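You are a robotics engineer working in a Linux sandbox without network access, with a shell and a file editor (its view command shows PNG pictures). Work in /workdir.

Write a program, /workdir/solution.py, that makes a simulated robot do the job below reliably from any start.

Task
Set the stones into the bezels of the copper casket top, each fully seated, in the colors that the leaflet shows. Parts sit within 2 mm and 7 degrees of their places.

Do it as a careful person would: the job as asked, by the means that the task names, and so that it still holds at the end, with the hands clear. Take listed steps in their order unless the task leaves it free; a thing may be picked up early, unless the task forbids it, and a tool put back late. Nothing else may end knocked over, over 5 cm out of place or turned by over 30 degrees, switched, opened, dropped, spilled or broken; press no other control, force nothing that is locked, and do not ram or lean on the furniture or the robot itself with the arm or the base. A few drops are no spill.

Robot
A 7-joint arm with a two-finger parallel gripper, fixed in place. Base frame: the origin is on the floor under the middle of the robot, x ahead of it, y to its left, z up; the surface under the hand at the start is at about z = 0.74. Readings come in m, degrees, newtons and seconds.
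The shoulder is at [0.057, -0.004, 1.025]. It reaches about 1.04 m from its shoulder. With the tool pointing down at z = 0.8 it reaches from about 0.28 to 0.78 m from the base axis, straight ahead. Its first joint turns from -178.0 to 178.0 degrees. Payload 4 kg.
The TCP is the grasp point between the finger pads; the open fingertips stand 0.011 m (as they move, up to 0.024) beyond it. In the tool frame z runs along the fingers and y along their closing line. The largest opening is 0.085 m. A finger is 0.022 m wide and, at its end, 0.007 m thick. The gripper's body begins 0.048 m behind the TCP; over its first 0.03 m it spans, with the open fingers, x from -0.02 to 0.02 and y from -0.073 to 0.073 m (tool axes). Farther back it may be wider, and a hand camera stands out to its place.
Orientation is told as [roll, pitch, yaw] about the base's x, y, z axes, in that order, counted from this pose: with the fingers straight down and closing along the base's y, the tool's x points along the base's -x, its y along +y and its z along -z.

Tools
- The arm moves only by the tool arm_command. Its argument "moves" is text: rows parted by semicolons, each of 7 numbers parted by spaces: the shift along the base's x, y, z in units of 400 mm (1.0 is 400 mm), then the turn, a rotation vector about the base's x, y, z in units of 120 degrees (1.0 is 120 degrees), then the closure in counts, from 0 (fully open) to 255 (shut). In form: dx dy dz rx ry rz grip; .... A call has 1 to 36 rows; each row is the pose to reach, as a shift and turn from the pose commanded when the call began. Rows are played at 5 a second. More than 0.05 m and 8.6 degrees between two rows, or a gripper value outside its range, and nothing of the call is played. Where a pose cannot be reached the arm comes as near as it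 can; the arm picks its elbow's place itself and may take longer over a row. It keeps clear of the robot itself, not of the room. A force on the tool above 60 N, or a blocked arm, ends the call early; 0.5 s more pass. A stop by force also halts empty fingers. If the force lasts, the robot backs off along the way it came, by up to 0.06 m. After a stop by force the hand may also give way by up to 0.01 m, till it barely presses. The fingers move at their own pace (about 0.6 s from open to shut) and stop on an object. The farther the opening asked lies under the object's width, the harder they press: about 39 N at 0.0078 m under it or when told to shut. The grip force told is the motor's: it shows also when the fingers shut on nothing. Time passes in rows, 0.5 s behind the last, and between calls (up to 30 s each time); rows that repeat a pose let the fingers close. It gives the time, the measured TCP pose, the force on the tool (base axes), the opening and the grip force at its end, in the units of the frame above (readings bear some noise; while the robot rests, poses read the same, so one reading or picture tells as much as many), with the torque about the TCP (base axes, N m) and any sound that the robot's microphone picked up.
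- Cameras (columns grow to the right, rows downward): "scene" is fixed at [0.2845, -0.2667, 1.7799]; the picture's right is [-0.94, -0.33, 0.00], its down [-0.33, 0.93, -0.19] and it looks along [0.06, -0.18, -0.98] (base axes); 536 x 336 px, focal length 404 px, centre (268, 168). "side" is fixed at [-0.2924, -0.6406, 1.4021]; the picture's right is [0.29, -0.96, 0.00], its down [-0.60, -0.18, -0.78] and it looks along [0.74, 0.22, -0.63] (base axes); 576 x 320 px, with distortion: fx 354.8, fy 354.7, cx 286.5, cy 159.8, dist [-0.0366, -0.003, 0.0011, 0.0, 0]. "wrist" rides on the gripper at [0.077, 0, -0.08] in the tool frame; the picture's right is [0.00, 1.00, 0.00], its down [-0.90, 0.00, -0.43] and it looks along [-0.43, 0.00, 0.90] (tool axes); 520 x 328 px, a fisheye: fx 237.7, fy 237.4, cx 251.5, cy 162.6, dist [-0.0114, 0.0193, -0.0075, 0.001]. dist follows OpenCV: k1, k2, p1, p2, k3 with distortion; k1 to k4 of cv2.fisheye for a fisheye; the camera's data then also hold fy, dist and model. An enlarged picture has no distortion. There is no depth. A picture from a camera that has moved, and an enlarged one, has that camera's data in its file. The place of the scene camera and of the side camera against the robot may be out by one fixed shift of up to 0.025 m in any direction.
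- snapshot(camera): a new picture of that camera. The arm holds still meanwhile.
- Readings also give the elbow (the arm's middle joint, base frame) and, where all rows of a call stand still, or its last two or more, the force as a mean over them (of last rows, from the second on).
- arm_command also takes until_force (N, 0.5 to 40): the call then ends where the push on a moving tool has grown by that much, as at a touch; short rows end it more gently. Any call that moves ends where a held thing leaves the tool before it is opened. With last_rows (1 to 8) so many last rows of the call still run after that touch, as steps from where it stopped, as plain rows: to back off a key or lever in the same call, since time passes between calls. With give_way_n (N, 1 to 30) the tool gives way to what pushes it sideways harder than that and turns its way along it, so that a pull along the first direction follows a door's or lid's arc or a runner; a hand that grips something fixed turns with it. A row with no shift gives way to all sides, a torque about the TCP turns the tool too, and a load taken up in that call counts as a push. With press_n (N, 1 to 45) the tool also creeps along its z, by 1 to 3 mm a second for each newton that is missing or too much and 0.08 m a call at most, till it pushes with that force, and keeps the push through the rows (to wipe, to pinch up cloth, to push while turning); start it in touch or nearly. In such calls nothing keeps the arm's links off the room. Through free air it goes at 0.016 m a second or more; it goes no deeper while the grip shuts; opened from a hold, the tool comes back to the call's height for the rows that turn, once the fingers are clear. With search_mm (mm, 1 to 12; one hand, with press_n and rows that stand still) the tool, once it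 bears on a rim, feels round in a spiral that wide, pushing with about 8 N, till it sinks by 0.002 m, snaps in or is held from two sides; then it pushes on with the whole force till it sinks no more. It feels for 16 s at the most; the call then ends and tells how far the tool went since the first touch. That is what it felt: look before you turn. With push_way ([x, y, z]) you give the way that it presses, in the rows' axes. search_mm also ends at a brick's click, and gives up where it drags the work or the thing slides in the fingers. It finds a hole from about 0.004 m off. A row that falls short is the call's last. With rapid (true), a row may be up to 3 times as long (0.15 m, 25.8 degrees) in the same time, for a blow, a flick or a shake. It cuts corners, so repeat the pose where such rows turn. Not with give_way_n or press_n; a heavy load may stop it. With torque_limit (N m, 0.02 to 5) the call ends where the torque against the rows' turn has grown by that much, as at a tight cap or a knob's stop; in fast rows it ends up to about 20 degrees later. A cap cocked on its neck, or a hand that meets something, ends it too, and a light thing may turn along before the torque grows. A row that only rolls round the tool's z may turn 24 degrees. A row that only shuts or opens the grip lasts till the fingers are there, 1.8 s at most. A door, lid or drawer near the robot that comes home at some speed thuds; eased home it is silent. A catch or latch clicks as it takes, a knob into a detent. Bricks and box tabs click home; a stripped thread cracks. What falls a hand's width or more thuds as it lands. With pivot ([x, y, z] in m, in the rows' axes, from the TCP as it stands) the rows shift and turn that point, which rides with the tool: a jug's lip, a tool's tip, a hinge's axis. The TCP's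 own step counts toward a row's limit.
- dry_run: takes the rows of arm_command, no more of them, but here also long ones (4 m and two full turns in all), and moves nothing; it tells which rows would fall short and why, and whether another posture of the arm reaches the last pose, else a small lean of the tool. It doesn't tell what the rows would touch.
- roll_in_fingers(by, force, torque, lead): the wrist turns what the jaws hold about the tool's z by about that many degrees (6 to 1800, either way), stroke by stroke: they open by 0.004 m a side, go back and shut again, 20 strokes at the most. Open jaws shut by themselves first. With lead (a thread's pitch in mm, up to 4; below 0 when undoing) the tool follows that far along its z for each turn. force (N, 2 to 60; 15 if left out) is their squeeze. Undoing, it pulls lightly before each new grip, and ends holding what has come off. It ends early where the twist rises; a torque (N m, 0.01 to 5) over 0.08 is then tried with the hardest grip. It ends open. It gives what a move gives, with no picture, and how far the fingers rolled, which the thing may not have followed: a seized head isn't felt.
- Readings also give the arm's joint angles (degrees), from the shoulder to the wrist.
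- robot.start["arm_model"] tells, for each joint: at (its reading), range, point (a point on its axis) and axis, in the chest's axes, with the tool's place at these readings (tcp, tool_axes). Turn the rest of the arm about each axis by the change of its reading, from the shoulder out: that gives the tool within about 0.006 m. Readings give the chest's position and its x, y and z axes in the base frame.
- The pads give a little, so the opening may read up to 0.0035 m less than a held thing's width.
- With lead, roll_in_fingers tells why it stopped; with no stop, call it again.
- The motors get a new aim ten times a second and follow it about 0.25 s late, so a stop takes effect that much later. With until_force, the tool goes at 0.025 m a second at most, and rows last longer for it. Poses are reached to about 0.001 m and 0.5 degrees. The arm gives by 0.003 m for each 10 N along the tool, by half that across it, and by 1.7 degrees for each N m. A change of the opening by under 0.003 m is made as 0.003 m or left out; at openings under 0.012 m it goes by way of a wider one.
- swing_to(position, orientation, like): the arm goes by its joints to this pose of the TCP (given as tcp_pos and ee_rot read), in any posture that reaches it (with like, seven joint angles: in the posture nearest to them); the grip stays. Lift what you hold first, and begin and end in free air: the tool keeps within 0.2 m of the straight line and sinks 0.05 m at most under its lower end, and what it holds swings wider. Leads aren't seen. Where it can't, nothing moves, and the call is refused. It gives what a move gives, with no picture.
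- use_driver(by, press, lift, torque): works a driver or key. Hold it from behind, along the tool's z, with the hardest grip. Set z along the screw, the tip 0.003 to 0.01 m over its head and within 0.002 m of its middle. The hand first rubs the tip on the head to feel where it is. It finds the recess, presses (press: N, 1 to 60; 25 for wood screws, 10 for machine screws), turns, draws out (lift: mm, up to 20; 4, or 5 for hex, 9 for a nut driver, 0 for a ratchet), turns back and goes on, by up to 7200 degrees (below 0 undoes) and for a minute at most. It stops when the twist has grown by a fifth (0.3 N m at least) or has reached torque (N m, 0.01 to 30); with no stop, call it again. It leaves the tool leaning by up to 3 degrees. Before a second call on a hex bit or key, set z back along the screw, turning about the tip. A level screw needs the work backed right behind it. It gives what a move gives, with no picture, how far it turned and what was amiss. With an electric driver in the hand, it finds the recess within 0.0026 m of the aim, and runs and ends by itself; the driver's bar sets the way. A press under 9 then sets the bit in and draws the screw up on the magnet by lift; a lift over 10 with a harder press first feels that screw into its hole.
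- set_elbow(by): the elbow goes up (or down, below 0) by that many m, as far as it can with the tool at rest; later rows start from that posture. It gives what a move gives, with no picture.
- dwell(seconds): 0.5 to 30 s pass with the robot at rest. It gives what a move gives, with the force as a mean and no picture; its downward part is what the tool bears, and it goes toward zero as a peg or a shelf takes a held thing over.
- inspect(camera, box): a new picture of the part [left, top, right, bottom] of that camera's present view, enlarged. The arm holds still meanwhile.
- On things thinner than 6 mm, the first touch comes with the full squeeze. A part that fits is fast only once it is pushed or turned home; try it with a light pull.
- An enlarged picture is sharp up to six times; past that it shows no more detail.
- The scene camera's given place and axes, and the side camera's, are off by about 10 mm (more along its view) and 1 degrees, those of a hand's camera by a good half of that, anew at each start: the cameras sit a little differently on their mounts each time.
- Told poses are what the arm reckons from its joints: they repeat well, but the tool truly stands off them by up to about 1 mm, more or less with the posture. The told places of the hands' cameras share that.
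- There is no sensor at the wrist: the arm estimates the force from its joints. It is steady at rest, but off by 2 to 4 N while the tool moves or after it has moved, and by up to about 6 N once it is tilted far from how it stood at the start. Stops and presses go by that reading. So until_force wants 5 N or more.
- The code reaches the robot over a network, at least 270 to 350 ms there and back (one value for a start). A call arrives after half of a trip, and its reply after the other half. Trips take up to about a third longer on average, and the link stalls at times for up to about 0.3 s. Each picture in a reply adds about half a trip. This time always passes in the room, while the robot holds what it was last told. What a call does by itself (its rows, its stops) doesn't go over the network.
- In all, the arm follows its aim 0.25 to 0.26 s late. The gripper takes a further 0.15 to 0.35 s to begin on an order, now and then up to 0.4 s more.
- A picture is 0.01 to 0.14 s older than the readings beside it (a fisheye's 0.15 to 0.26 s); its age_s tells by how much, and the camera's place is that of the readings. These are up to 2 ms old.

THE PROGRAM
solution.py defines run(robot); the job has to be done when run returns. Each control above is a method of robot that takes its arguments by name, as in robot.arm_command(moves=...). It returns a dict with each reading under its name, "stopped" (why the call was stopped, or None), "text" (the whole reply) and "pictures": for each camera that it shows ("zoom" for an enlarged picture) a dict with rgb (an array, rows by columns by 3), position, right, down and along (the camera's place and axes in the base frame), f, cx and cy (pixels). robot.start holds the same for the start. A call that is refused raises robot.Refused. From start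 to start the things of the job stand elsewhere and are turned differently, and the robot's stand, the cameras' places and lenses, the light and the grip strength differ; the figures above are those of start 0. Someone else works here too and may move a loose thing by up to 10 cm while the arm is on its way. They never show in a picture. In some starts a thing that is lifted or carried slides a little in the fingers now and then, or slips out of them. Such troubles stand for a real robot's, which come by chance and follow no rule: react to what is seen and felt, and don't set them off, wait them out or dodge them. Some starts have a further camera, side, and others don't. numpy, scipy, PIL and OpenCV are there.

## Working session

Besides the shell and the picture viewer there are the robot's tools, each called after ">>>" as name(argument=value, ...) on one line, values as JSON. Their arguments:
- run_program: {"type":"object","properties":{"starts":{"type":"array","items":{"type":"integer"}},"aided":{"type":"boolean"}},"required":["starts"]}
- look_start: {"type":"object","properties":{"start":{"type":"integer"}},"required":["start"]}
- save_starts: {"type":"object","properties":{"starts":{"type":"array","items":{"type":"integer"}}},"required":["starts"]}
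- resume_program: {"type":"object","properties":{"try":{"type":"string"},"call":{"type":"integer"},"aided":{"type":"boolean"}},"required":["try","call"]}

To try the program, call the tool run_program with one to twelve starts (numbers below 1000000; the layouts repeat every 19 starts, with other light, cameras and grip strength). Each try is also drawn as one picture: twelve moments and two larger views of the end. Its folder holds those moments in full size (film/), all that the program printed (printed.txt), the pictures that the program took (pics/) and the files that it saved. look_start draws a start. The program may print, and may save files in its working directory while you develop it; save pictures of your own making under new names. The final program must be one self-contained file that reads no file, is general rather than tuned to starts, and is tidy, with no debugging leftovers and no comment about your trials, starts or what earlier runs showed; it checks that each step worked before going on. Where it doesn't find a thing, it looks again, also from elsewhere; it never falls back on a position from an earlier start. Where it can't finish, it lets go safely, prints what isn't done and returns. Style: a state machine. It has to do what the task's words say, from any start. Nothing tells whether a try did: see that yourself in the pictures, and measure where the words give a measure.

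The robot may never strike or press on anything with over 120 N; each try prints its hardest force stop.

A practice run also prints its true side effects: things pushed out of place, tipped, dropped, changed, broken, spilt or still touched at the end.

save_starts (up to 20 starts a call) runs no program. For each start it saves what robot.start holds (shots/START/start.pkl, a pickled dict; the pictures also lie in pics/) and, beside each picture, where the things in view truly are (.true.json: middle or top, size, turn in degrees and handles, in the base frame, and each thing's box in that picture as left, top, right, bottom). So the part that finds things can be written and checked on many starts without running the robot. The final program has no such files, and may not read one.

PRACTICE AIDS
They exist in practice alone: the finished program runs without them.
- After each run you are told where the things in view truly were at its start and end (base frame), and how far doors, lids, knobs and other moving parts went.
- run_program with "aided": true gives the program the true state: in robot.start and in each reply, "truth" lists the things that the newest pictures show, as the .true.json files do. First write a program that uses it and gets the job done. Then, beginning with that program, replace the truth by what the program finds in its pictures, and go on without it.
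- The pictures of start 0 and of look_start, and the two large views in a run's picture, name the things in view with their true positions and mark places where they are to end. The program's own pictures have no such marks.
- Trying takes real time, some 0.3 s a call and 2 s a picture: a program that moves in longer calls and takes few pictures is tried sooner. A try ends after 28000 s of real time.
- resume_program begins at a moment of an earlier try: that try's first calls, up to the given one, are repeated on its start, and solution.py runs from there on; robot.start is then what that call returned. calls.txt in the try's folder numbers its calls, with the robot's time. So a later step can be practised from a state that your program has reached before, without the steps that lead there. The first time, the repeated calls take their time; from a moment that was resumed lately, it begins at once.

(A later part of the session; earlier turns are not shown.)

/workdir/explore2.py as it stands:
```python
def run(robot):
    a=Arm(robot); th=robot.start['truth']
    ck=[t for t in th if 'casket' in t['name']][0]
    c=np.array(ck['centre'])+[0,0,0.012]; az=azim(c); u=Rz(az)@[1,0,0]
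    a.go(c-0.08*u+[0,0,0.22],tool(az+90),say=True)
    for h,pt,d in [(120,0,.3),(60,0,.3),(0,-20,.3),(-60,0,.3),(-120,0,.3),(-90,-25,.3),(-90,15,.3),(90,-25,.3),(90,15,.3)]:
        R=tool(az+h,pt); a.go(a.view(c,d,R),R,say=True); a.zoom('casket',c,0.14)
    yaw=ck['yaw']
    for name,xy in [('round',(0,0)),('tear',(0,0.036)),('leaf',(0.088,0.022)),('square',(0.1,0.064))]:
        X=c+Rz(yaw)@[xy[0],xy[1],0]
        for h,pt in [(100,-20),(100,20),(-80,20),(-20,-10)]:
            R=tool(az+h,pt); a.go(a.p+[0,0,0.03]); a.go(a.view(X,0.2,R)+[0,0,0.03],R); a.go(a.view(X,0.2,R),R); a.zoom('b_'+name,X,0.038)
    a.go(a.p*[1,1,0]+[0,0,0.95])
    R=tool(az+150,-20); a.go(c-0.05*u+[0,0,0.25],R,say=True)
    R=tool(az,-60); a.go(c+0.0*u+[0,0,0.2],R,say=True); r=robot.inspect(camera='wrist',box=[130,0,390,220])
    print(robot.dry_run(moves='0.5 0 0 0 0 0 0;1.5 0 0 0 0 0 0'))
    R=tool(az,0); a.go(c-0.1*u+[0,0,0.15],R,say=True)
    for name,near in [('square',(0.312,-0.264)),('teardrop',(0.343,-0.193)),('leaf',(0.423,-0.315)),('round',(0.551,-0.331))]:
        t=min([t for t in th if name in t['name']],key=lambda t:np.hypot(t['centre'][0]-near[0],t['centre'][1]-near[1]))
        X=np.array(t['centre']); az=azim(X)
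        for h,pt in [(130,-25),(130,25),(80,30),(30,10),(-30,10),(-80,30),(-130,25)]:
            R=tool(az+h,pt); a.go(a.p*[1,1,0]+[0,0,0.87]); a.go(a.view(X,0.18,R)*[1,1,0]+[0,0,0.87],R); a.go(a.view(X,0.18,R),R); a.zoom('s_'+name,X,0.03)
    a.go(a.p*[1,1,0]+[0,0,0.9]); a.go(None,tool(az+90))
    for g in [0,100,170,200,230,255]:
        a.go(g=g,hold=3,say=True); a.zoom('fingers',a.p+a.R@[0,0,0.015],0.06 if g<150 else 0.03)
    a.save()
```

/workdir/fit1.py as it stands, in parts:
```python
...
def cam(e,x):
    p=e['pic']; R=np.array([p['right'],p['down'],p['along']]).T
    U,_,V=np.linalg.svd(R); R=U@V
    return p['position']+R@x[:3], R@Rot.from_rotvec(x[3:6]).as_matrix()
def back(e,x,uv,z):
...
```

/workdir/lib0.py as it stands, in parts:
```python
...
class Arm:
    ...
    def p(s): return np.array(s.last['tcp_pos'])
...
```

View /workdir/v/a.png

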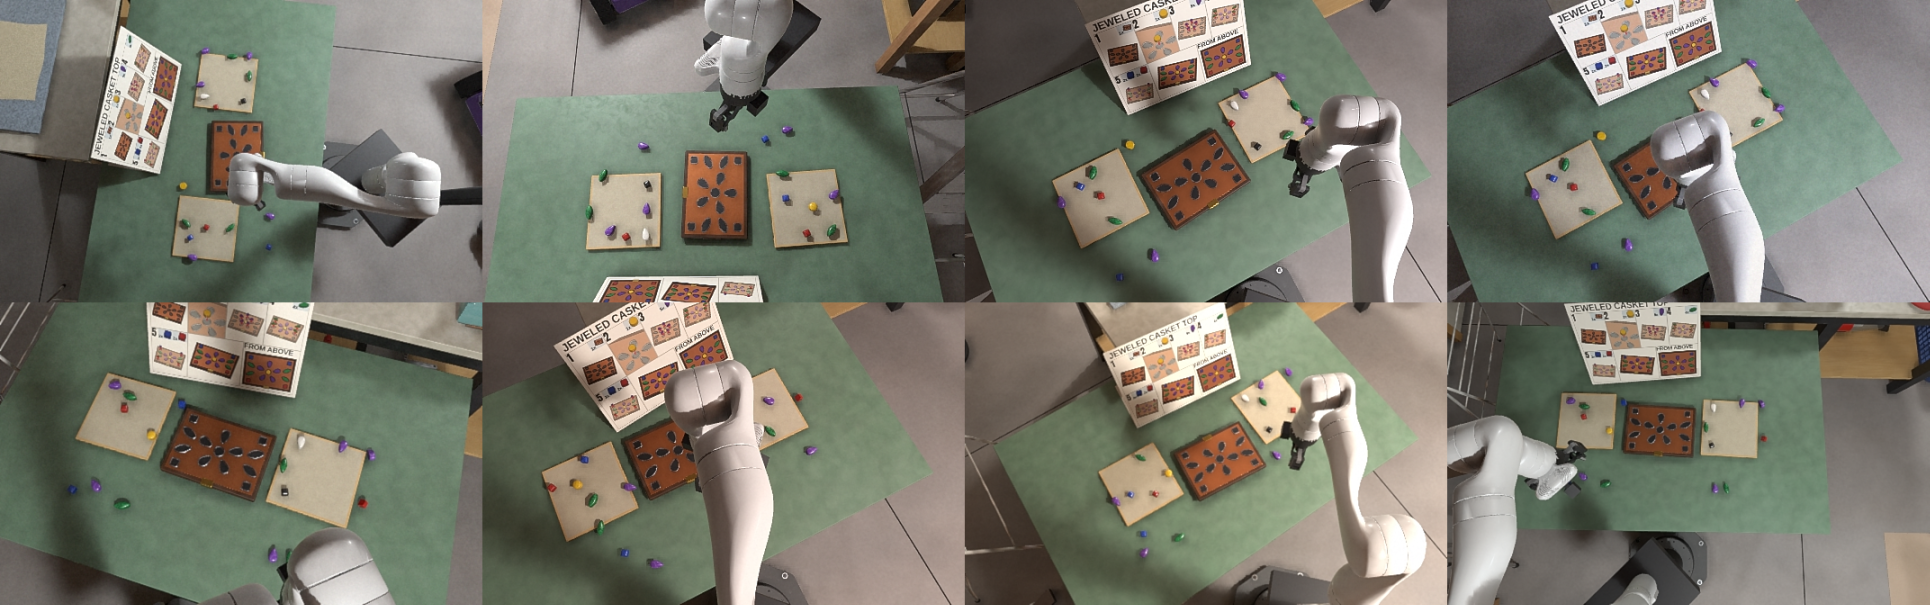

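```bash
cd /workdir; mkdir -p src
cat > src/p1_basics.py <<'E'
"""Sets the cabochons into the bezels of the casket top, in the colours that the leaflet shows.

Lengths are metres and angles degrees unless a name or a comment says otherwise.
"""
from dataclasses import dataclass, field
from functools import cached_property

import cv2
import numpy as np
from scipy.optimize import least_squares
from scipy.spatial.transform import Rotation

MM = 0.001
UP = np.array([0.0, 0.0, 1.0])


# ---------------------------------------------------------------- geometry

def unit(v):
    return v / np.maximum(np.linalg.norm(v, axis=-1, keepdims=True), 1e-12)


def wrap(angle):
    return (angle + 180.0) % 360.0 - 180.0


def heading(v):
    return np.degrees(np.arctan2(v[..., 1], v[..., 0]))


def level(angle):
    """The level unit vector(s) of a heading."""
    a = np.radians(angle)
    return np.stack([np.cos(a), np.sin(a), np.zeros_like(a)], axis=-1)


def angle_between(a, b):
    return np.degrees(np.arccos(np.clip((unit(a) * unit(b)).sum(-1), -1.0, 1.0)))


def turn(vector):
    return Rotation.from_rotvec(vector, degrees=True).as_matrix()


def turn_vector(matrix):
    return Rotation.from_matrix(matrix).as_rotvec(degrees=True)


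def yaw(angle):
    return turn(np.multiply.outer(angle, UP))


def swing(a, b):
    """The rotation vector of the shortest turn that takes direction a to direction b."""
    axis = np.cross(a, b)
    axis = axis + 1e-9 * np.cross(a, [0.6, 0.8, 0.0])
    return unit(axis) * angle_between(a, b)[..., None]


@dataclass(eq=False)
class Pose:
    """A frame, or a stack of frames: axes as the columns of R, origin p."""
    R: np.ndarray
    p: np.ndarray

    def __matmul__(self, other):
        return Pose(self.R @ other.R, (self.R @ other.p[..., None])[..., 0] + self.p)

    def __getitem__(self, index):
        return Pose(self.R[index], self.p[index])

    @staticmethod
    def stack(poses):
        return Pose(np.array([q.R for q in poses]), np.array([q.p for q in poses]))

    def inverse(self):
        back = np.swapaxes(self.R, -1, -2)
        return Pose(back, -(back @ self.p[..., None])[..., 0])

    def place(self, points):
        return points @ np.swapaxes(self.R, -1, -2) + self.p[..., None, :]

    def local(self, points):
        return (points - self.p) @ self.R

    def shifted(self, by):
        return Pose(self.R, self.p + by)

    def backed(self, by):
        return self.shifted(-by * self.R[..., 2])


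def flat_pose(x, y, z, angle):
    return Pose(yaw(angle), np.array([x, y, z]))


# ---------------------------------------------------------------- the parts

STONE_HEIGHT = 17.0 * MM
WALL_HEIGHT = 12.2 * MM
CHAMFER = 1.2 * MM
RIM_WIDTH = 3.1 * MM
BEZEL_DEPTH = 5.3 * MM
RIM_HEIGHT = 25.3 * MM
CASKET_HALF = np.array([0.130, 0.096])
PLATE_HALF = np.array([0.119, 0.0865])
BOARD_HALF = np.array([0.105, 0.1075])
BOARD_HEIGHT = 9.0 * MM


class Shape:
    """A cabochon: an upright wall under a dome. Its origin is the middle of its flat base."""

    def __init__(self, name, arcs, turns, flanks):
        """arcs: (x, y, radius in mm, last heading) of one half of the outline; turns: the
        turns that leave it alike; flanks: the headings of the sides that it can lie on."""
        self.name, self.turns, self.flanks = name, np.array(turns, float), level(np.array(flanks, float))
        points, normals, first = [], [], 0.0
        for x, y, radius, last in arcs:
            ways = level(np.linspace(first, last, int((last - first) / 9) + 2))
            points.append((np.array([x, y, 0.0]) + radius * ways) * MM)
            normals.append(ways)
            first = last
        self.outline, self.normals = (np.vstack([half, half[::-1] * [1, -1, 1]])
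                                      for half in (np.vstack(points), np.vstack(normals)))
        self.half = self.outline.max(0)[:2]
        self.vertices = self._rings(self.outline, self.normals, 2)
        self.skin = self._rings(*self.evenly(96), 9)
        self.middle = UP * STONE_HEIGHT / 2

    @staticmethod
    def _rings(outline, normals, wall_rings):
        rings = [outline - CHAMFER * normals]
        rings += [outline + UP * z for z in np.linspace(CHAMFER, WALL_HEIGHT, wall_rings)]
        rings += [outline * np.cos(a) + UP * (WALL_HEIGHT + (STONE_HEIGHT - WALL_HEIGHT) * np.sin(a))
                  for a in np.radians([20, 38, 55, 76])]
        return np.vstack(rings)

    def evenly(self, count):
        """Evenly spaced points of the outline, with their normals."""
        run = np.r_[0, np.cumsum(np.linalg.norm(np.diff(self.outline, axis=0), axis=1))]
        at = np.linspace(0, run[-1], count, endpoint=False)
        points, normals = (np.stack([np.interp(at, run, c) for c in rows.T], axis=1)
                           for rows in (self.outline, self.normals))
        return points, unit(normals)

    @cached_property
    def _support_table(self):
        rise = np.radians(np.arange(-90, 91, 2))[:, None, None]
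        ways = np.cos(rise) * level(np.arange(-180.0, 181.0, 2)) + np.sin(rise) * UP
        return np.array([(row @ self.vertices.T).max(1) for row in ways])

    def support(self, ways):
        """About how far the stone stands out from its origin along each of these directions."""
        row = np.rint(np.degrees(np.arcsin(np.clip(ways[..., 2], -1, 1))) / 2).astype(int) + 45
        return self._support_table[row, np.rint(heading(ways) / 2).astype(int) + 90]

    def mismatch(self, a, b):
        """The angle between two orientations, not counting turns that leave the stone alike."""
        if self is ROUND:
            return angle_between(a[..., 2], b[..., 2])
        traces = [(a * (b @ yaw(t))).sum((-1, -2)) for t in self.turns]
        return np.degrees(np.arccos(np.clip((np.max(traces, axis=0) - 1) / 2, -1, 1)))


ROUND = Shape("round", [(0, 0, 12, 180)], range(0, 360, 15), range(0, 360, 15))
TEARDROP = Shape("teardrop", [(7, 0, 10, 90), (7, -27.1, 37.1, 128.4), (-14.5, 0, 2.5, 180)], [0], [108, -108])
LEAF = Shape("leaf", [(17.5, 0, 2.5, 49.2), (0, -20.3, 29.3, 130.8), (-17.5, 0, 2.5, 180)], [0, 180], [90, -90])
SQUARE = Shape("square", [(6.5, 6.5, 2.5, 90), (-6.5, 6.5, 2.5, 180)], [0, 90, 180, 270], [0, 90, 180, 270])
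ASSEMBLY_ORDER = [ROUND, TEARDROP, LEAF, SQUARE]


@dataclass(eq=False)
class Bezel:
    """A place of the casket top. The casket's frame lies in the middle of the rims' top faces."""
    shape: Shape
    pose: Pose
    colour: str = ""
    filled: bool = False

    @cached_property
    def rim(self):
        points, normals = self.shape.evenly(48)
        return self.pose.place(points + RIM_WIDTH * normals), normals @ self.pose.R.T

    @cached_property
    def centroid(self):
        return np.append(centroid(self.rim[0][:, :2] / MM) * MM, 0.0)

    @property
    def seat(self):
        return self.pose.shifted(-BEZEL_DEPTH * UP)


def centroid(polygon):
    m = cv2.moments(np.float32(polygon))
    return np.array([m["m10"], m["m01"]]) / m["m00"] if m["m00"] else np.mean(polygon, axis=0)


def casket_bezels():
    corners = [(1, 1), (-1, 1), (1, -1), (-1, -1)]
    return ([Bezel(ROUND, flat_pose(0, 0, 0, 0))]
            + [Bezel(TEARDROP, Pose(yaw(a), 0.0441 * level(a))) for a in 90.0 + 72 * np.arange(5)]
            + [Bezel(LEAF, flat_pose(0.09315 * i, 0.02405 * j, 0, 24.5 * i * j)) for i, j in corners]
            + [Bezel(SQUARE, flat_pose(0.0981 * i, 0.0661 * j, 0, 0)) for i, j in corners])


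E
cat > src/p2_vision.py <<'E'
# ---------------------------------------------------------------- pictures

# A pixel has a colour where a*u + b*v + c > 0 for all its rows; u = log(R/G), v = log(B/G).
COLOURS = {
    "yellow": [(0, -1, -0.62), (-1, -1, -0.27), (1, -1, -0.62)],
    "purple": [(0.4, 1, -0.22), (1, -0.15, 0), (-0.3, 1, 0)],
    "green": [(-0.8, -0.5, -0.40), (-1, 0.1, 0)],
    "blue": [(-0.3, 1, -0.20), (-1, 0.25, 0.05)],
    "red": [(1, 0.8, -0.45), (0.35, -1, 0)],
}
COPPER = [(1, -1, -0.62), (-0.3, -1, -0.05), (1, 0.5, -0.1)]
TABLE = [(-1, 0, -0.03), (0, -1, -0.03), (1, 0, 0.4), (0, 1, 0.55)]


class View:
    """A picture with its camera. mount corrects the told place of the camera."""

    def __init__(self, picture, mount=None):
        self.rgb, self.f = picture["rgb"], picture["f"]
        self.centre = np.array([picture["cx"], picture["cy"]]) - 0.5
        axes = np.array([picture["right"], picture["down"], picture["along"]], float).T
        self.told = Pose(Rotation.from_matrix(axes).as_matrix(), np.array(picture["position"], float))
        self.pose = self.told if mount is None else self.told @ mount
        self.size = np.array(self.rgb.shape[1::-1])

    @cached_property
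    def smooth(self):
        return cv2.GaussianBlur(self.rgb.astype(np.float32), (0, 0), 0.7)

    @cached_property
    def chroma(self):
        logs = np.log(self.smooth + 8)
        return logs[..., 0] - logs[..., 1], logs[..., 2] - logs[..., 1]

    def score(self, rows):
        u, v = self.chroma
        return np.min([a * u + b * v + c for a, b, c in rows], axis=0).astype(np.float32)

    def project(self, points):
        q = self.pose.local(points)
        return q[..., :2] / np.maximum(q[..., 2:], 1e-3) * self.f + self.centre

    def rays(self, pixels):
        flat = (pixels - self.centre) / self.f
        return np.concatenate([flat, np.ones_like(flat[..., :1])], axis=-1) @ self.pose.R.T

    def hit(self, pixels, z):
        """Where the pixels' rays meet the level plane z."""
        rays = self.rays(pixels)
        return self.pose.p + rays * (z - self.pose.p[2]) / np.minimum(rays[..., 2:], -1e-3)

    def inside(self, pixels, border=0):
        return ((pixels >= border) & (pixels <= self.size - 1 - border)).all(-1)

    def pixel_size(self, point):
        return max(self.pose.local(point)[2], 0.01) / self.f

    def cover(self, solids, grow=0):
        """A mask of the pixels that these convex solids (point sets) cover."""
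        mask = np.zeros(self.rgb.shape[:2], np.uint8)
        for points in solids:
            points = points[self.pose.local(points)[:, 2] > 0.02]
            if len(points) > 2:
                hull = cv2.convexHull(np.rint(self.project(points)).astype(np.int32))
                cv2.fillConvexPoly(mask, hull, 1)
        return (cv2.dilate(mask, disc(grow)) if grow else mask) > 0


def disc(radius):
    side = 2 * int(np.ceil(radius)) + 1
    return cv2.getStructuringElement(cv2.MORPH_ELLIPSE, (side, side))


def sample(image, pixels):
    grid = np.float32(pixels).reshape(-1, pixels.shape[-2], 2)
    values = cv2.remap(image, grid, None, cv2.INTER_LINEAR, borderMode=cv2.BORDER_REPLICATE)
    return values.reshape(pixels.shape[:-1] + image.shape[2:])


def regions(mask, least):
    """The outer contours of a mask's regions of at least that many pixels."""
    contours, _ = cv2.findContours(np.uint8(mask), cv2.RETR_EXTERNAL, cv2.CHAIN_APPROX_NONE)
    return [c[:, 0] for c in contours if cv2.contourArea(c) >= least]


def hull_of(points):
    return cv2.convexHull(np.float32(points))[:, 0].astype(float)


def area_of(polygon):
    return cv2.contourArea(np.float32(polygon))


# ---------------------------------------------------------------- the casket

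def copper_plates(view, least=40):
    """Each copper region of a picture, as its hull and the hulls of its holes."""
    zoom = 2
    score = cv2.resize(view.score(COPPER), None, fx=zoom, fy=zoom, interpolation=cv2.INTER_LINEAR)
    contours, tree = cv2.findContours(np.uint8(score > 0), cv2.RETR_CCOMP, cv2.CHAIN_APPROX_NONE)
    plates = {}
    for contour, (_, _, _, parent) in zip(contours, tree[0] if contours else []):
        if parent >= 0 and cv2.contourArea(contour) > least * zoom ** 2:
            plates.setdefault(parent, []).append(contour)

    def outline(contour):
        return (hull_of(contour[:, 0]) + 0.5) / zoom - 0.5

    return [(outline(contours[k]), [outline(h) for h in holes]) for k, holes in plates.items()]


def align(model, seen):
    """The level pose that lays the model's points best on the seen ones."""
    a, b = model - model.mean(0), seen - seen.mean(0)
    R = yaw(np.degrees(np.arctan2(np.cross(a, b)[:, 2].sum(), (a * b)[:, :2].sum())))
    return Pose(R, seen.mean(0) - R @ model.mean(0))


def match_casket(view, bezels, z):
    """The casket's rough pose from the holes in the copper, with (bezel, hole) pairs; or None."""
    holes = [h for _, found in copper_plates(view) for h in found]
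    prints = [view.hit(h, z)[:, :2] / MM for h in holes]
    keep = [k for k, p in enumerate(prints) if 350 < area_of(p) < 1500]
    if len(keep) < 7:
        return None
    seen = np.array([[*centroid(prints[k]) * MM, z] for k in keep])
    model = np.array([b.centroid for b in bezels])

    def misses(pose):
        return np.linalg.norm(pose.place(model)[..., None, :] - seen, axis=-1)

    angles = np.repeat(np.arange(0.0, 360.0, 3.0), 3 * len(seen))
    anchors = np.tile(np.repeat(model[:3], len(seen), axis=0), (120, 1))
    trials = Pose(yaw(angles), np.tile(seen, (360, 1))) @ Pose(np.eye(3), -anchors)
    pose = trials[np.minimum(misses(trials).min(-1), 0.012).sum(-1).argmin()]
    for _ in range(3):
        miss = misses(pose)
        near = np.flatnonzero(miss.min(1) < 0.009)
        if len(near) < 7 or (near < 6).sum() < 4:
            return None
        pose = align(model[near], seen[miss[near].argmin(1)])
    return pose, [(bezels[k], holes[keep[miss[k].argmin()]]) for k in near]


def calibrate(sightings, casket):
    """The hand camera's mount and the casket's pose from (view, matches) of several sides."""
    def unpack(x):
        return Pose(turn(x[3:6]), x[:3] * MM), flat_pose(*(casket.p + x[6:9] * MM), heading(casket.R[:, 0]) + x[9])

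    def residuals(x):
        mount, pose = unpack(x)
        out = [x[:3] / 20, x[3:6] / 3]
        for view, matches in sightings:
            view.pose = view.told @ mount
            for bezel, hole in matches:
                rim = pose.local(view.hit(hole, pose.p[2]))[:, :2] / MM
                out.append((polygon_middle(rim) - bezel.centroid[:2] / MM) / 0.3)
        return np.concatenate(out)

    fit = least_squares(residuals, np.zeros(10), loss="soft_l1")
    return *unpack(fit.x), 0.3 * np.median(np.abs(fit.fun[6:])) * MM


def polygon_middle(polygon):
    following = np.roll(polygon, -1, axis=0)
    areas = polygon[:, 0] * following[:, 1] - polygon[:, 1] * following[:, 0]
    return ((polygon + following) * areas[:, None]).sum(0) / (3 * areas.sum())


def track_casket(view, bezels, casket, hidden, reach=3 * MM):
    """Fits the casket's pose to the outer edges of its rims; None if too few of them fit."""
    points, normals = (np.vstack(rows) for rows in zip(*(b.rim for b in bezels)))
    u, v = view.chroma
    warmth, hidden, pose = u - v, np.float32(hidden), casket
    for span in (reach, 1.5 * MM, 1.2 * MM):
        steps = np.linspace(-span - MM, span + MM, 41)
        pixels = view.project(pose.place(points[:, None] + normals[:, None] * steps[:, None]))
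        profile = sample(warmth, pixels)
        rise = np.gradient(profile, axis=1)
        width = int(np.ceil(0.8 * MM / (steps[1] - steps[0])))
        inner, outer = np.roll(profile, width, axis=1), np.roll(profile, -width, axis=1)
        usable = (np.abs(inner) < 0.5) & (outer > 0.65) & (outer - inner > 0.4) & (np.abs(steps) <= span)
        usable &= view.inside(pixels, 4) & (sample(hidden, pixels) == 0)
        found = np.flatnonzero(usable.any(1))
        if len(found) < 30:
            return None
        peak = np.where(usable, rise, -1).argmax(1)[found]
        window = np.clip(peak[:, None] + np.arange(-width, width + 1), 0, len(steps) - 1)
        weights = np.maximum(rise[found[:, None], window], 1e-6) ** 2
        edges = (pixels[found[:, None], window] * weights[..., None]).sum(1) / weights.sum(1)[:, None]
        pivot = view.hit(edges, casket.p[2]).mean(0)

        def moved(x):
            R = yaw(x[3])
            return Pose(R, pivot - R @ pivot + x[:3] * MM) @ casket

        def residuals(x):
            trial = moved(x)
            off = ((trial.local(view.hit(edges, trial.p[2])) - points[found]) * normals[found]).sum(1)
            return np.r_[(off / MM - x[4]) / 0.15, np.full(8, x[2] / 0.7), x[3] / 1.0, x[4] / 0.1]

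        fit = least_squares(residuals, np.zeros(5), loss="cauchy" if span < reach else "soft_l1")
        pose = moved(fit.x)
    good = np.abs(fit.fun[:len(found)]) < 3
    ways = normals[found[good]][:, :2]
    if good.mean() < 0.6 or np.linalg.eigvalsh(ways.T @ ways)[0] < 8:
        return None
    return pose


# ---------------------------------------------------------------- a stone's pose

@dataclass(eq=False)
class Silhouette:
    """Planes through a camera that touch a stone: normals @ x <= offsets for all of the stone."""
    normals: np.ndarray
    offsets: np.ndarray
    camera: Pose

    @cached_property
    def sight(self):
        return -unit(self.normals.sum(0))


def silhouette(view, colour, near, within, hidden=None):
    """The silhouette of the stone of that colour that shows nearest to a point; or None."""
    pixel = view.pixel_size(near)
    score = view.score(COLOURS[colour])
    if hidden is not None:
        score[hidden] = -1
    solid = cv2.morphologyEx(np.uint8(score > 0), cv2.MORPH_OPEN, disc(0.6 * MM / pixel))
    hulls = [hull_of(c) for c in regions(solid, 110 * (MM / pixel) ** 2)]
    away = [np.linalg.norm(centroid(h) - view.project(near)) * pixel for h in hulls]
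    if not hulls or min(away) > within:
        return None
    hull = hulls[int(np.argmin(away))]
    if not view.inside(hull, 2).all():
        return None
    core = cv2.fillConvexPoly(np.zeros_like(solid), np.int32(hull), 1)
    apart = cv2.distanceTransform(1 - core, cv2.DIST_L2, 3) * pixel
    if colour == "green":
        lead = view.score(COLOURS[colour][:1])
        lowered = np.clip(np.percentile(lead[(apart > 2 * MM) & (apart < 4 * MM)], 98) + 0.13, -0.2, 0)
        score = np.where(score > -1, np.minimum(lead - lowered, view.score(COLOURS[colour][1:]) + 0.1), -1)
    score = np.where(apart < 2 * MM, score, -1).astype(np.float32)
    left, top, width, height = cv2.boundingRect(np.uint8(apart < 2.5 * MM))
    zoom = 3
    fine = cv2.resize(score[top:top + height, left:left + width], None, fx=zoom, fy=zoom)
    fine = cv2.morphologyEx(np.uint8(fine > 0), cv2.MORPH_OPEN, disc(0.4 * MM / pixel * zoom))
    edge = (max(regions(fine, 0), key=area_of) + 0.5) / zoom - 0.5 + [left, top]
    ways = level(np.arange(0.0, 360.0, 6.0))[:, :2]
    extent = ((edge - view.centre) / view.f @ ways.T).max(0)
    normals = unit(np.c_[ways, -extent]) @ view.pose.R.T
    return Silhouette(normals, normals @ view.pose.p, view.pose)


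@dataclass(eq=False)
class Fit:
    pose: Pose
    cost: float


class StoneFitter:
    """Finds the pose at which a shape touches the planes of some silhouettes."""
    NOISE = 0.15 * MM

    def __init__(self, shape, silhouettes):
        self.shape = shape
        self.normals = np.vstack([s.normals for s in silhouettes])
        self.offsets = np.concatenate([s.offsets for s in silhouettes])
        # Each picture may be shifted a little against the others, and its edges a little wide.
        slack, row = np.zeros((len(self.normals), 3 * len(silhouettes))), 0
        for k, s in enumerate(silhouettes):
            across = np.linalg.svd(s.sight[None])[2][1:].T
            rows = slice(row, row + len(s.normals))
            slack[rows, 3 * k:3 * k + 3] = np.c_[s.normals @ across * 0.25 * MM, np.full(len(s.normals), 0.04 * MM)]
            row = rows.stop
        self.linear = np.c_[self.normals * MM, slack] / self.NOISE
        self.prior = np.diag(np.r_[np.full(3, 1e-6), np.ones(slack.shape[1])])
        self.solver = np.linalg.solve(self.linear.T @ self.linear + self.prior, self.linear.T)

    def search(self, keep=10):
        """The best fits over all orientations, best first."""
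        k = np.arange(320)
        rise = 1 - (2 * k + 1) / len(k)
        ups = np.vstack([UP, np.sqrt(1 - rise ** 2)[:, None] * level(137.508 * k) + rise[:, None] * UP])
        spins = np.arange(0.0, 360.0 / len(self.shape.turns), 15.0 if self.shape is ROUND else 10.0)
        trials = (turn(swing(UP, ups))[:, None] @ yaw(spins)).reshape(-1, 3, 3)
        gaps = (self.offsets - self.shape.support(self.normals @ trials)) / self.NOISE
        left = gaps - gaps @ self.solver.T @ self.linear.T
        cost = np.minimum(np.abs(left), 8).mean(1)
        fits = []
        for _ in range(keep):
            R = trials[cost.argmin()]
            fits.append(self.refine(R))
            cost[self.shape.mismatch(trials, R) < 28] = np.inf
        return sorted(fits, key=lambda fit: fit.cost)

    def refine(self, R, height=None, stiffness=0.0):
        """The best fit near an orientation. height: (z, its uncertainty) of the stone's origin;
        stiffness: how firmly the stone's up direction is kept, per degree."""
        up = R[:, 2]
        x = self.solver @ ((self.offsets - self.shape.support(self.normals @ R)) / self.NOISE)
        count = len(x)
        for softness in np.geomspace(4, 1, 12):
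            corners = self.shape.vertices @ R.T
            touching = corners[(self.normals @ corners.T).argmax(1)]
            left = (self.offsets - (self.normals * touching).sum(1)) / self.NOISE - self.linear @ x
            # Faces seen at a grazing angle mirror their surroundings, so a silhouette may fall short.
            scale = np.where(left < 0, 1.0, 1.5) * softness
            weights = 1 / (1 + (left / scale) ** 2)
            J = np.c_[self.linear, np.radians(np.cross(touching, self.normals)) / self.NOISE]
            A, b = (J.T * weights) @ J, (J.T * weights) @ left
            A[:count, :count] += self.prior
            b[:count] -= self.prior @ x
            A[count:, count:] += 0.02 * np.eye(3) + stiffness ** 2 * (np.eye(3) - np.outer(up, up))
            b[count:] += stiffness ** 2 * swing(R[:, 2], up)
            if height is not None:
                A[2, 2] += (MM / height[1]) ** 2
                b[2] += (MM / height[1]) ** 2 * (height[0] / MM - x[2])
            step = np.linalg.solve(A, b)
            x, R = x + step[:count], turn(step[count:]) @ R
        cost = (scale ** 2 * np.log1p((left / scale) ** 2)).sum() + x[3:] @ x[3:]
        return Fit(Pose(R, x[:3] * MM), cost / len(left))


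E
cat > t_vis.py <<'E'
exec(open('src/p1_basics.py').read()+open('src/p2_vision.py').read())
import pickle,time
np.set_printoptions(suppress=True,linewidth=200,precision=2)
log=pickle.load(open('runs/004_start1/log.pkl','rb')); B=casket_bezels()
t=time.time(); S=[]
for e in log[:9]:
    v=View(e['pic']); m=match_casket(v,B,0.765); print(len(m[1]),m[0].p*1000,heading(m[0].R[:,0]).round(1)); S.append((v,m[1]))
print(time.time()-t)
for idx in [range(9),[0,2,4,6],[0,4,7,8],[1,3,5,8],[0,2,4]]:
    t=time.time(); mount,ck,err=calibrate([S[i] for i in idx],m[0]); print(mount.p*1000,turn_vector(mount.R),ck.p*1000,heading(ck.R[:,0]).round(2),round(err*1000,2),round(time.time()-t,2))
mount,ck,err=calibrate(S,m[0])
for e in log[:25]:
    v=View(e['pic'],mount); t=time.time(); q=track_casket(v,B,ck.shifted(np.array([.001,-.001,0])),np.zeros((520,520),bool))
    print(e['tag'],None if q is None else ((q.p-ck.p)*1000,(heading(q.R[:,0])-heading(ck.R[:,0])).round(2)),round(time.time()-t,2))
for k,(col,sh,c) in enumerate([('blue',SQUARE,(.312,-.264,.748)),('purple',TEARDROP,(.343,-.193,.748)),('green',LEAF,(.423,-.315,.757)),('yellow',ROUND,(.551,-.331,.757))]):
    sl=[silhouette(View(e['pic'],mount),col,np.array(c),.02) for e in log[25+7*k:32+7*k]]
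    for idx in [[i] for i in range(7)]+[[0,1],[0,3],[3,4],[2,6],range(7)]:
        t=time.time(); F=StoneFitter(sh,[sl[i] for i in idx]).search(); b=F[0]
        o=[f for f in F if sh.mismatch(f.pose.R,b.pose.R)>25]
        print(col,list(idx),(b.pose.p-[c[0],c[1],0])*1000,'tilt %.1f yaw %.1f cost %.2f next %.2f (%.0f) t %.2f'%(angle_between(b.pose.R[:,2],UP),heading(b.pose.R[:,0]),b.cost,o[0].cost if o else 99,angle_between(o[0].pose.R[:,2],UP) if o else 0,time.time()-t))
E
python3 t_vis.py
```

```text
14 [ 307.09 -497.42  765.  ] -48.0
11 [ 309.68 -490.8   765.  ] -47.9
14 [ 316.29 -488.54  765.  ] -48.0
14 [ 321.37 -493.44  765.  ] -48.0
14 [ 319.5  -500.55  765.  ] -48.0
13 [ 321.75 -496.91  765.  ] -48.0
14 [ 322.61 -496.64  765.  ] -48.0
14 [ 307.17 -493.71  765.  ] -48.1
9 [ 307.73 -495.23  765.  ] -47.9
0.5896565914154053
[ 5.28 -6.13  7.37] [ 0.01 -0.17  0.54] [ 314.33 -495.42  764.73] -48.58 0.14 0.75
[ 4.67 -4.76  5.93] [0.16 0.01 0.1 ] [ 314.22 -495.32  766.09] -48.1 0.11 0.43
[ 5.01 -5.72  7.7 ] [ 0.09 -0.11  0.43] [ 314.2  -495.47  764.45] -48.48 0.1 0.26
[ 5.94 -5.97  8.27] [ 0.09 -0.33  0.78] [ 314.24 -495.48  763.99] -48.84 0.11 0.3
[ 4.7  -5.59  6.61] [ 0.05 -0.    0.14] [ 314.25 -495.43  765.22] -48.13 0.1 0.29
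casket (array([ 0.03,  0.03, -0.08]), np.float64(-0.04)) 0.06
casket (array([ 0.22, -0.11,  0.35]), np.float64(0.1)) 0.05
casket (array([ 0.3 , -0.2 , -0.24]), np.float64(0.06)) 0.05
casket (array([-0.03, -0.12, -0.04]), np.float64(0.0)) 0.05
casket (array([ 0.1 , -0.05, -0.66]), np.float64(0.01)) 0.04
casket (array([ 0.23,  0.23, -0.19]), np.float64(-0.03)) 0.05
casket (array([0.3 , 0.2 , 0.07]), np.float64(-0.05)) 0.04
casket (array([-0.04, -0.07,  0.43]), np.float64(-0.07)) 0.05
casket (array([0.37, 0.21, 0.14]), np.float64(0.03)) 0.04
b_round (array([ 0.39, -0.18, -0.13]), np.float64(0.03)) 0.03
b_round (array([ 0.2 , -0.2 ,  0.87]), np.float64(-0.06)) 0.03
b_round (array([0.28, 0.46, 0.27]), np.float64(-0.13)) 0.04
b_round (array([-0.09, -0.  , -0.02]), np.float64(-0.11)) 0.03
b_tear (array([0.2 , 0.22, 0.07]), np.float64(0.13)) 0.03
b_tear (array([0.1 , 0.46, 0.64]), np.float64(-0.05)) 0.03
b_tear (array([-0.37,  0.33,  0.79]), np.float64(-0.15)) 0.04
b_tear (array([-0.44,  0.11,  0.09]), np.float64(-0.06)) 0.03
b_leaf (array([ 0.78,  0.75, -0.26]), np.float64(-0.08)) 0.03
b_leaf (array([0.69, 1.  , 0.47]), np.float64(-0.14)) 0.03
b_leaf (array([0.59, 1.09, 1.3 ]), np.float64(-0.02)) 0.04
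b_leaf (array([ 0.43,  0.6 , -0.24]), np.float64(-0.03)) 0.03
b_square (array([0.62, 0.59, 0.06]), np.float64(0.19)) 0.04
b_square (array([0.01, 0.26, 0.36]), np.float64(-0.01)) 0.03
b_square (array([0.26, 0.67, 1.09]), np.float64(0.19)) 0.04
b_square (array([-0.42,  1.01,  0.01]), np.float64(0.0)) 0.04
blue [0] [  0.02   1.17 739.35] tilt 7.7 yaw 69.9 cost 0.06 next 0.06 (171) t 0.04
blue [1] [ -0.36  -0.47 740.42] tilt 0.7 yaw 70.9 cost 0.24 next 0.46 (104) t 0.03
blue [2] [ -0.28  -1.18 740.23] tilt 2.3 yaw 71.3 cost 0.19 next 0.54 (178) t 0.03
blue [3] [ -0.15  -0.78 740.95] tilt 2.4 yaw 70.5 cost 0.25 next 0.29 (66) t 0.03
blue [4] [ -0.64  -0.74 740.43] tilt 1.4 yaw 70.5 cost 0.12 next 0.38 (177) t 0.03
blue [5] [ -0.94  -0.89 740.58] tilt 0.8 yaw 70.2 cost 0.18 next 0.56 (178) t 0.04
blue [6] [ -0.87  -0.56 740.27] tilt 0.5 yaw 70.4 cost 0.22 next 0.41 (179) t 0.04
blue [0, 1] [ -0.24  -0.24 740.29] tilt 1.1 yaw 70.3 cost 0.23 next 0.55 (179) t 0.05
blue [0, 3] [ -0.14  -0.35 740.64] tilt 1.7 yaw 69.9 cost 0.25 next 0.43 (178) t 0.04
blue [3, 4] [ -0.54  -0.72 740.57] tilt 0.9 yaw 70.3 cost 0.22 next 0.55 (179) t 0.05
blue [2, 6] [ -0.53  -0.79 740.1 ] tilt 0.9 yaw 70.4 cost 0.28 next 0.59 (180) t 0.05
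blue [0, 1, 2, 3, 4, 5, 6] [ -0.5   -0.57 740.24] tilt 0.4 yaw 70.5 cost 0.28 next 0.62 (179) t 0.11
purple [0] [ -0.11   0.42 739.  ] tilt 3.6 yaw -128.6 cost 0.23 next 0.23 (176) t 0.07
purple [1] [ -0.37  -0.2  740.06] tilt 0.9 yaw -128.3 cost 0.17 next 0.61 (178) t 0.06
purple [2] [ -0.17  -0.38 740.3 ] tilt 2.6 yaw -128.8 cost 0.16 next 0.46 (177) t 0.06
purple [3] [ -0.68  -0.28 739.6 ] tilt 3.9 yaw -129.6 cost 0.44 next 0.73 (177) t 0.06
purple [4] [ -1.01  -0.21 739.41] tilt 3.8 yaw -127.5 cost 0.45 next 0.65 (175) t 0.06
purple [5] [ -1.31  -1.24 740.92] tilt 1.6 yaw -127.3 cost 0.17 next 0.34 (178) t 0.06
purple [6] [ -1.85  -0.36 740.91] tilt 1.4 yaw -129.8 cost 0.29 next 0.49 (178) t 0.06
purple [0, 1] [ -0.39  -0.23 739.76] tilt 1.5 yaw -128.5 cost 0.31 next 0.60 (178) t 0.10
purple [0, 3] [ -0.53  -0.11 739.46] tilt 2.5 yaw -129.1 cost 0.44 next 0.62 (178) t 0.09
purple [3, 4] [ -0.94  -0.15 739.42] tilt 2.7 yaw -128.7 cost 0.57 next 0.95 (177) t 0.09
purple [2, 6] [ -0.59  -0.32 740.04] tilt 1.5 yaw -129.2 cost 0.29 next 0.64 (179) t 0.09
purple [0, 1, 2, 3, 4, 5, 6] [ -0.6   -0.28 739.92] tilt 1.8 yaw -128.6 cost 0.43 next 0.79 (178) t 0.45
green [0] [ -1.25  -0.48 761.55] tilt 172.5 yaw 34.8 cost 0.27 next 0.27 (8) t 0.05
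green [1] [ -0.7   -0.97 763.26] tilt 173.7 yaw 37.6 cost 0.56 next 0.70 (3) t 0.04
green [2] [ -1.85  -1.35 748.26] tilt 1.7 yaw 35.2 cost 0.64 next 0.83 (177) t 0.04
green [3] [ -1.51  -0.47 748.25] tilt 3.3 yaw 35.6 cost 0.53 next 0.66 (177) t 0.04
green [4] [ -1.13   1.12 746.89] tilt 2.7 yaw 35.7 cost 0.93 next 1.03 (178) t 0.04
green [5] [ -1.52   0.44 748.71] tilt 2.6 yaw 37.4 cost 0.32 next 0.54 (178) t 0.04
green [6] [  1.1    0.22 746.79] tilt 0.5 yaw 35.1 cost 0.26 next 0.49 (179) t 0.04
green [0, 1] [ -0.96  -0.35 748.12] tilt 2.0 yaw 35.5 cost 0.69 next 0.80 (178) t 0.06
green [0, 3] [ -1.38  -0.08 748.36] tilt 1.6 yaw 35.4 cost 0.62 next 0.74 (178) t 0.06
green [3, 4] [ -1.28  -0.03 748.07] tilt 3.2 yaw 35.8 cost 0.86 next 1.10 (178) t 0.06
green [2, 6] [ -0.99  -0.39 748.8 ] tilt 1.1 yaw 34.8 cost 0.59 next 0.78 (179) t 0.08
green [0, 1, 2, 3, 4, 5, 6] [ -0.96  -0.16 748.67] tilt 0.7 yaw 35.4 cost 0.85 next 1.07 (179) t 0.25
yellow [0] [  0.63   0.25 760.47] tilt 175.7 yaw 155.4 cost 0.18 next 0.18 (4) t 0.03
yellow [1] [  0.96  -1.66 747.48] tilt 3.2 yaw -2.4 cost 0.40 next 0.60 (90) t 0.03
yellow [2] [ -1.57  -2.06 747.11] tilt 4.9 yaw 0.3 cost 0.38 next 0.67 (97) t 0.02
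yellow [3] [ -0.4    0.08 748.39] tilt 1.4 yaw -3.3 cost 0.36 next 0.46 (176) t 0.02
yellow [4] [ -0.33   1.06 747.8 ] tilt 5.9 yaw -0.7 cost 0.39 next 0.45 (171) t 0.02
yellow [5] [  0.87   1.96 747.57] tilt 2.0 yaw -0.3 cost 0.36 next 0.57 (100) t 0.03
yellow [6] [  2.39   0.61 746.72] tilt 2.7 yaw -6.4 cost 0.27 next 0.45 (173) t 0.03
yellow [0, 1] [  0.65   0.11 748.42] tilt 1.0 yaw -0.8 cost 0.46 next 0.67 (179) t 0.03
yellow [0, 3] [ -0.32   0.18 748.48] tilt 2.8 yaw 0.4 cost 0.37 next 0.41 (176) t 0.03
yellow [3, 4] [ -0.41   0.31 748.05] tilt 1.5 yaw -1.2 cost 0.45 next 0.60 (177) t 0.03
yellow [2, 6] [  0.14  -0.43 748.51] tilt 2.4 yaw 3.1 cost 0.61 next 0.88 (179) t 0.03
yellow [0, 1, 2, 3, 4, 5, 6] [  0.16   0.19 748.59] tilt 0.9 yaw -0.9 cost 0.57 next 0.79 (179) t 0.04
```

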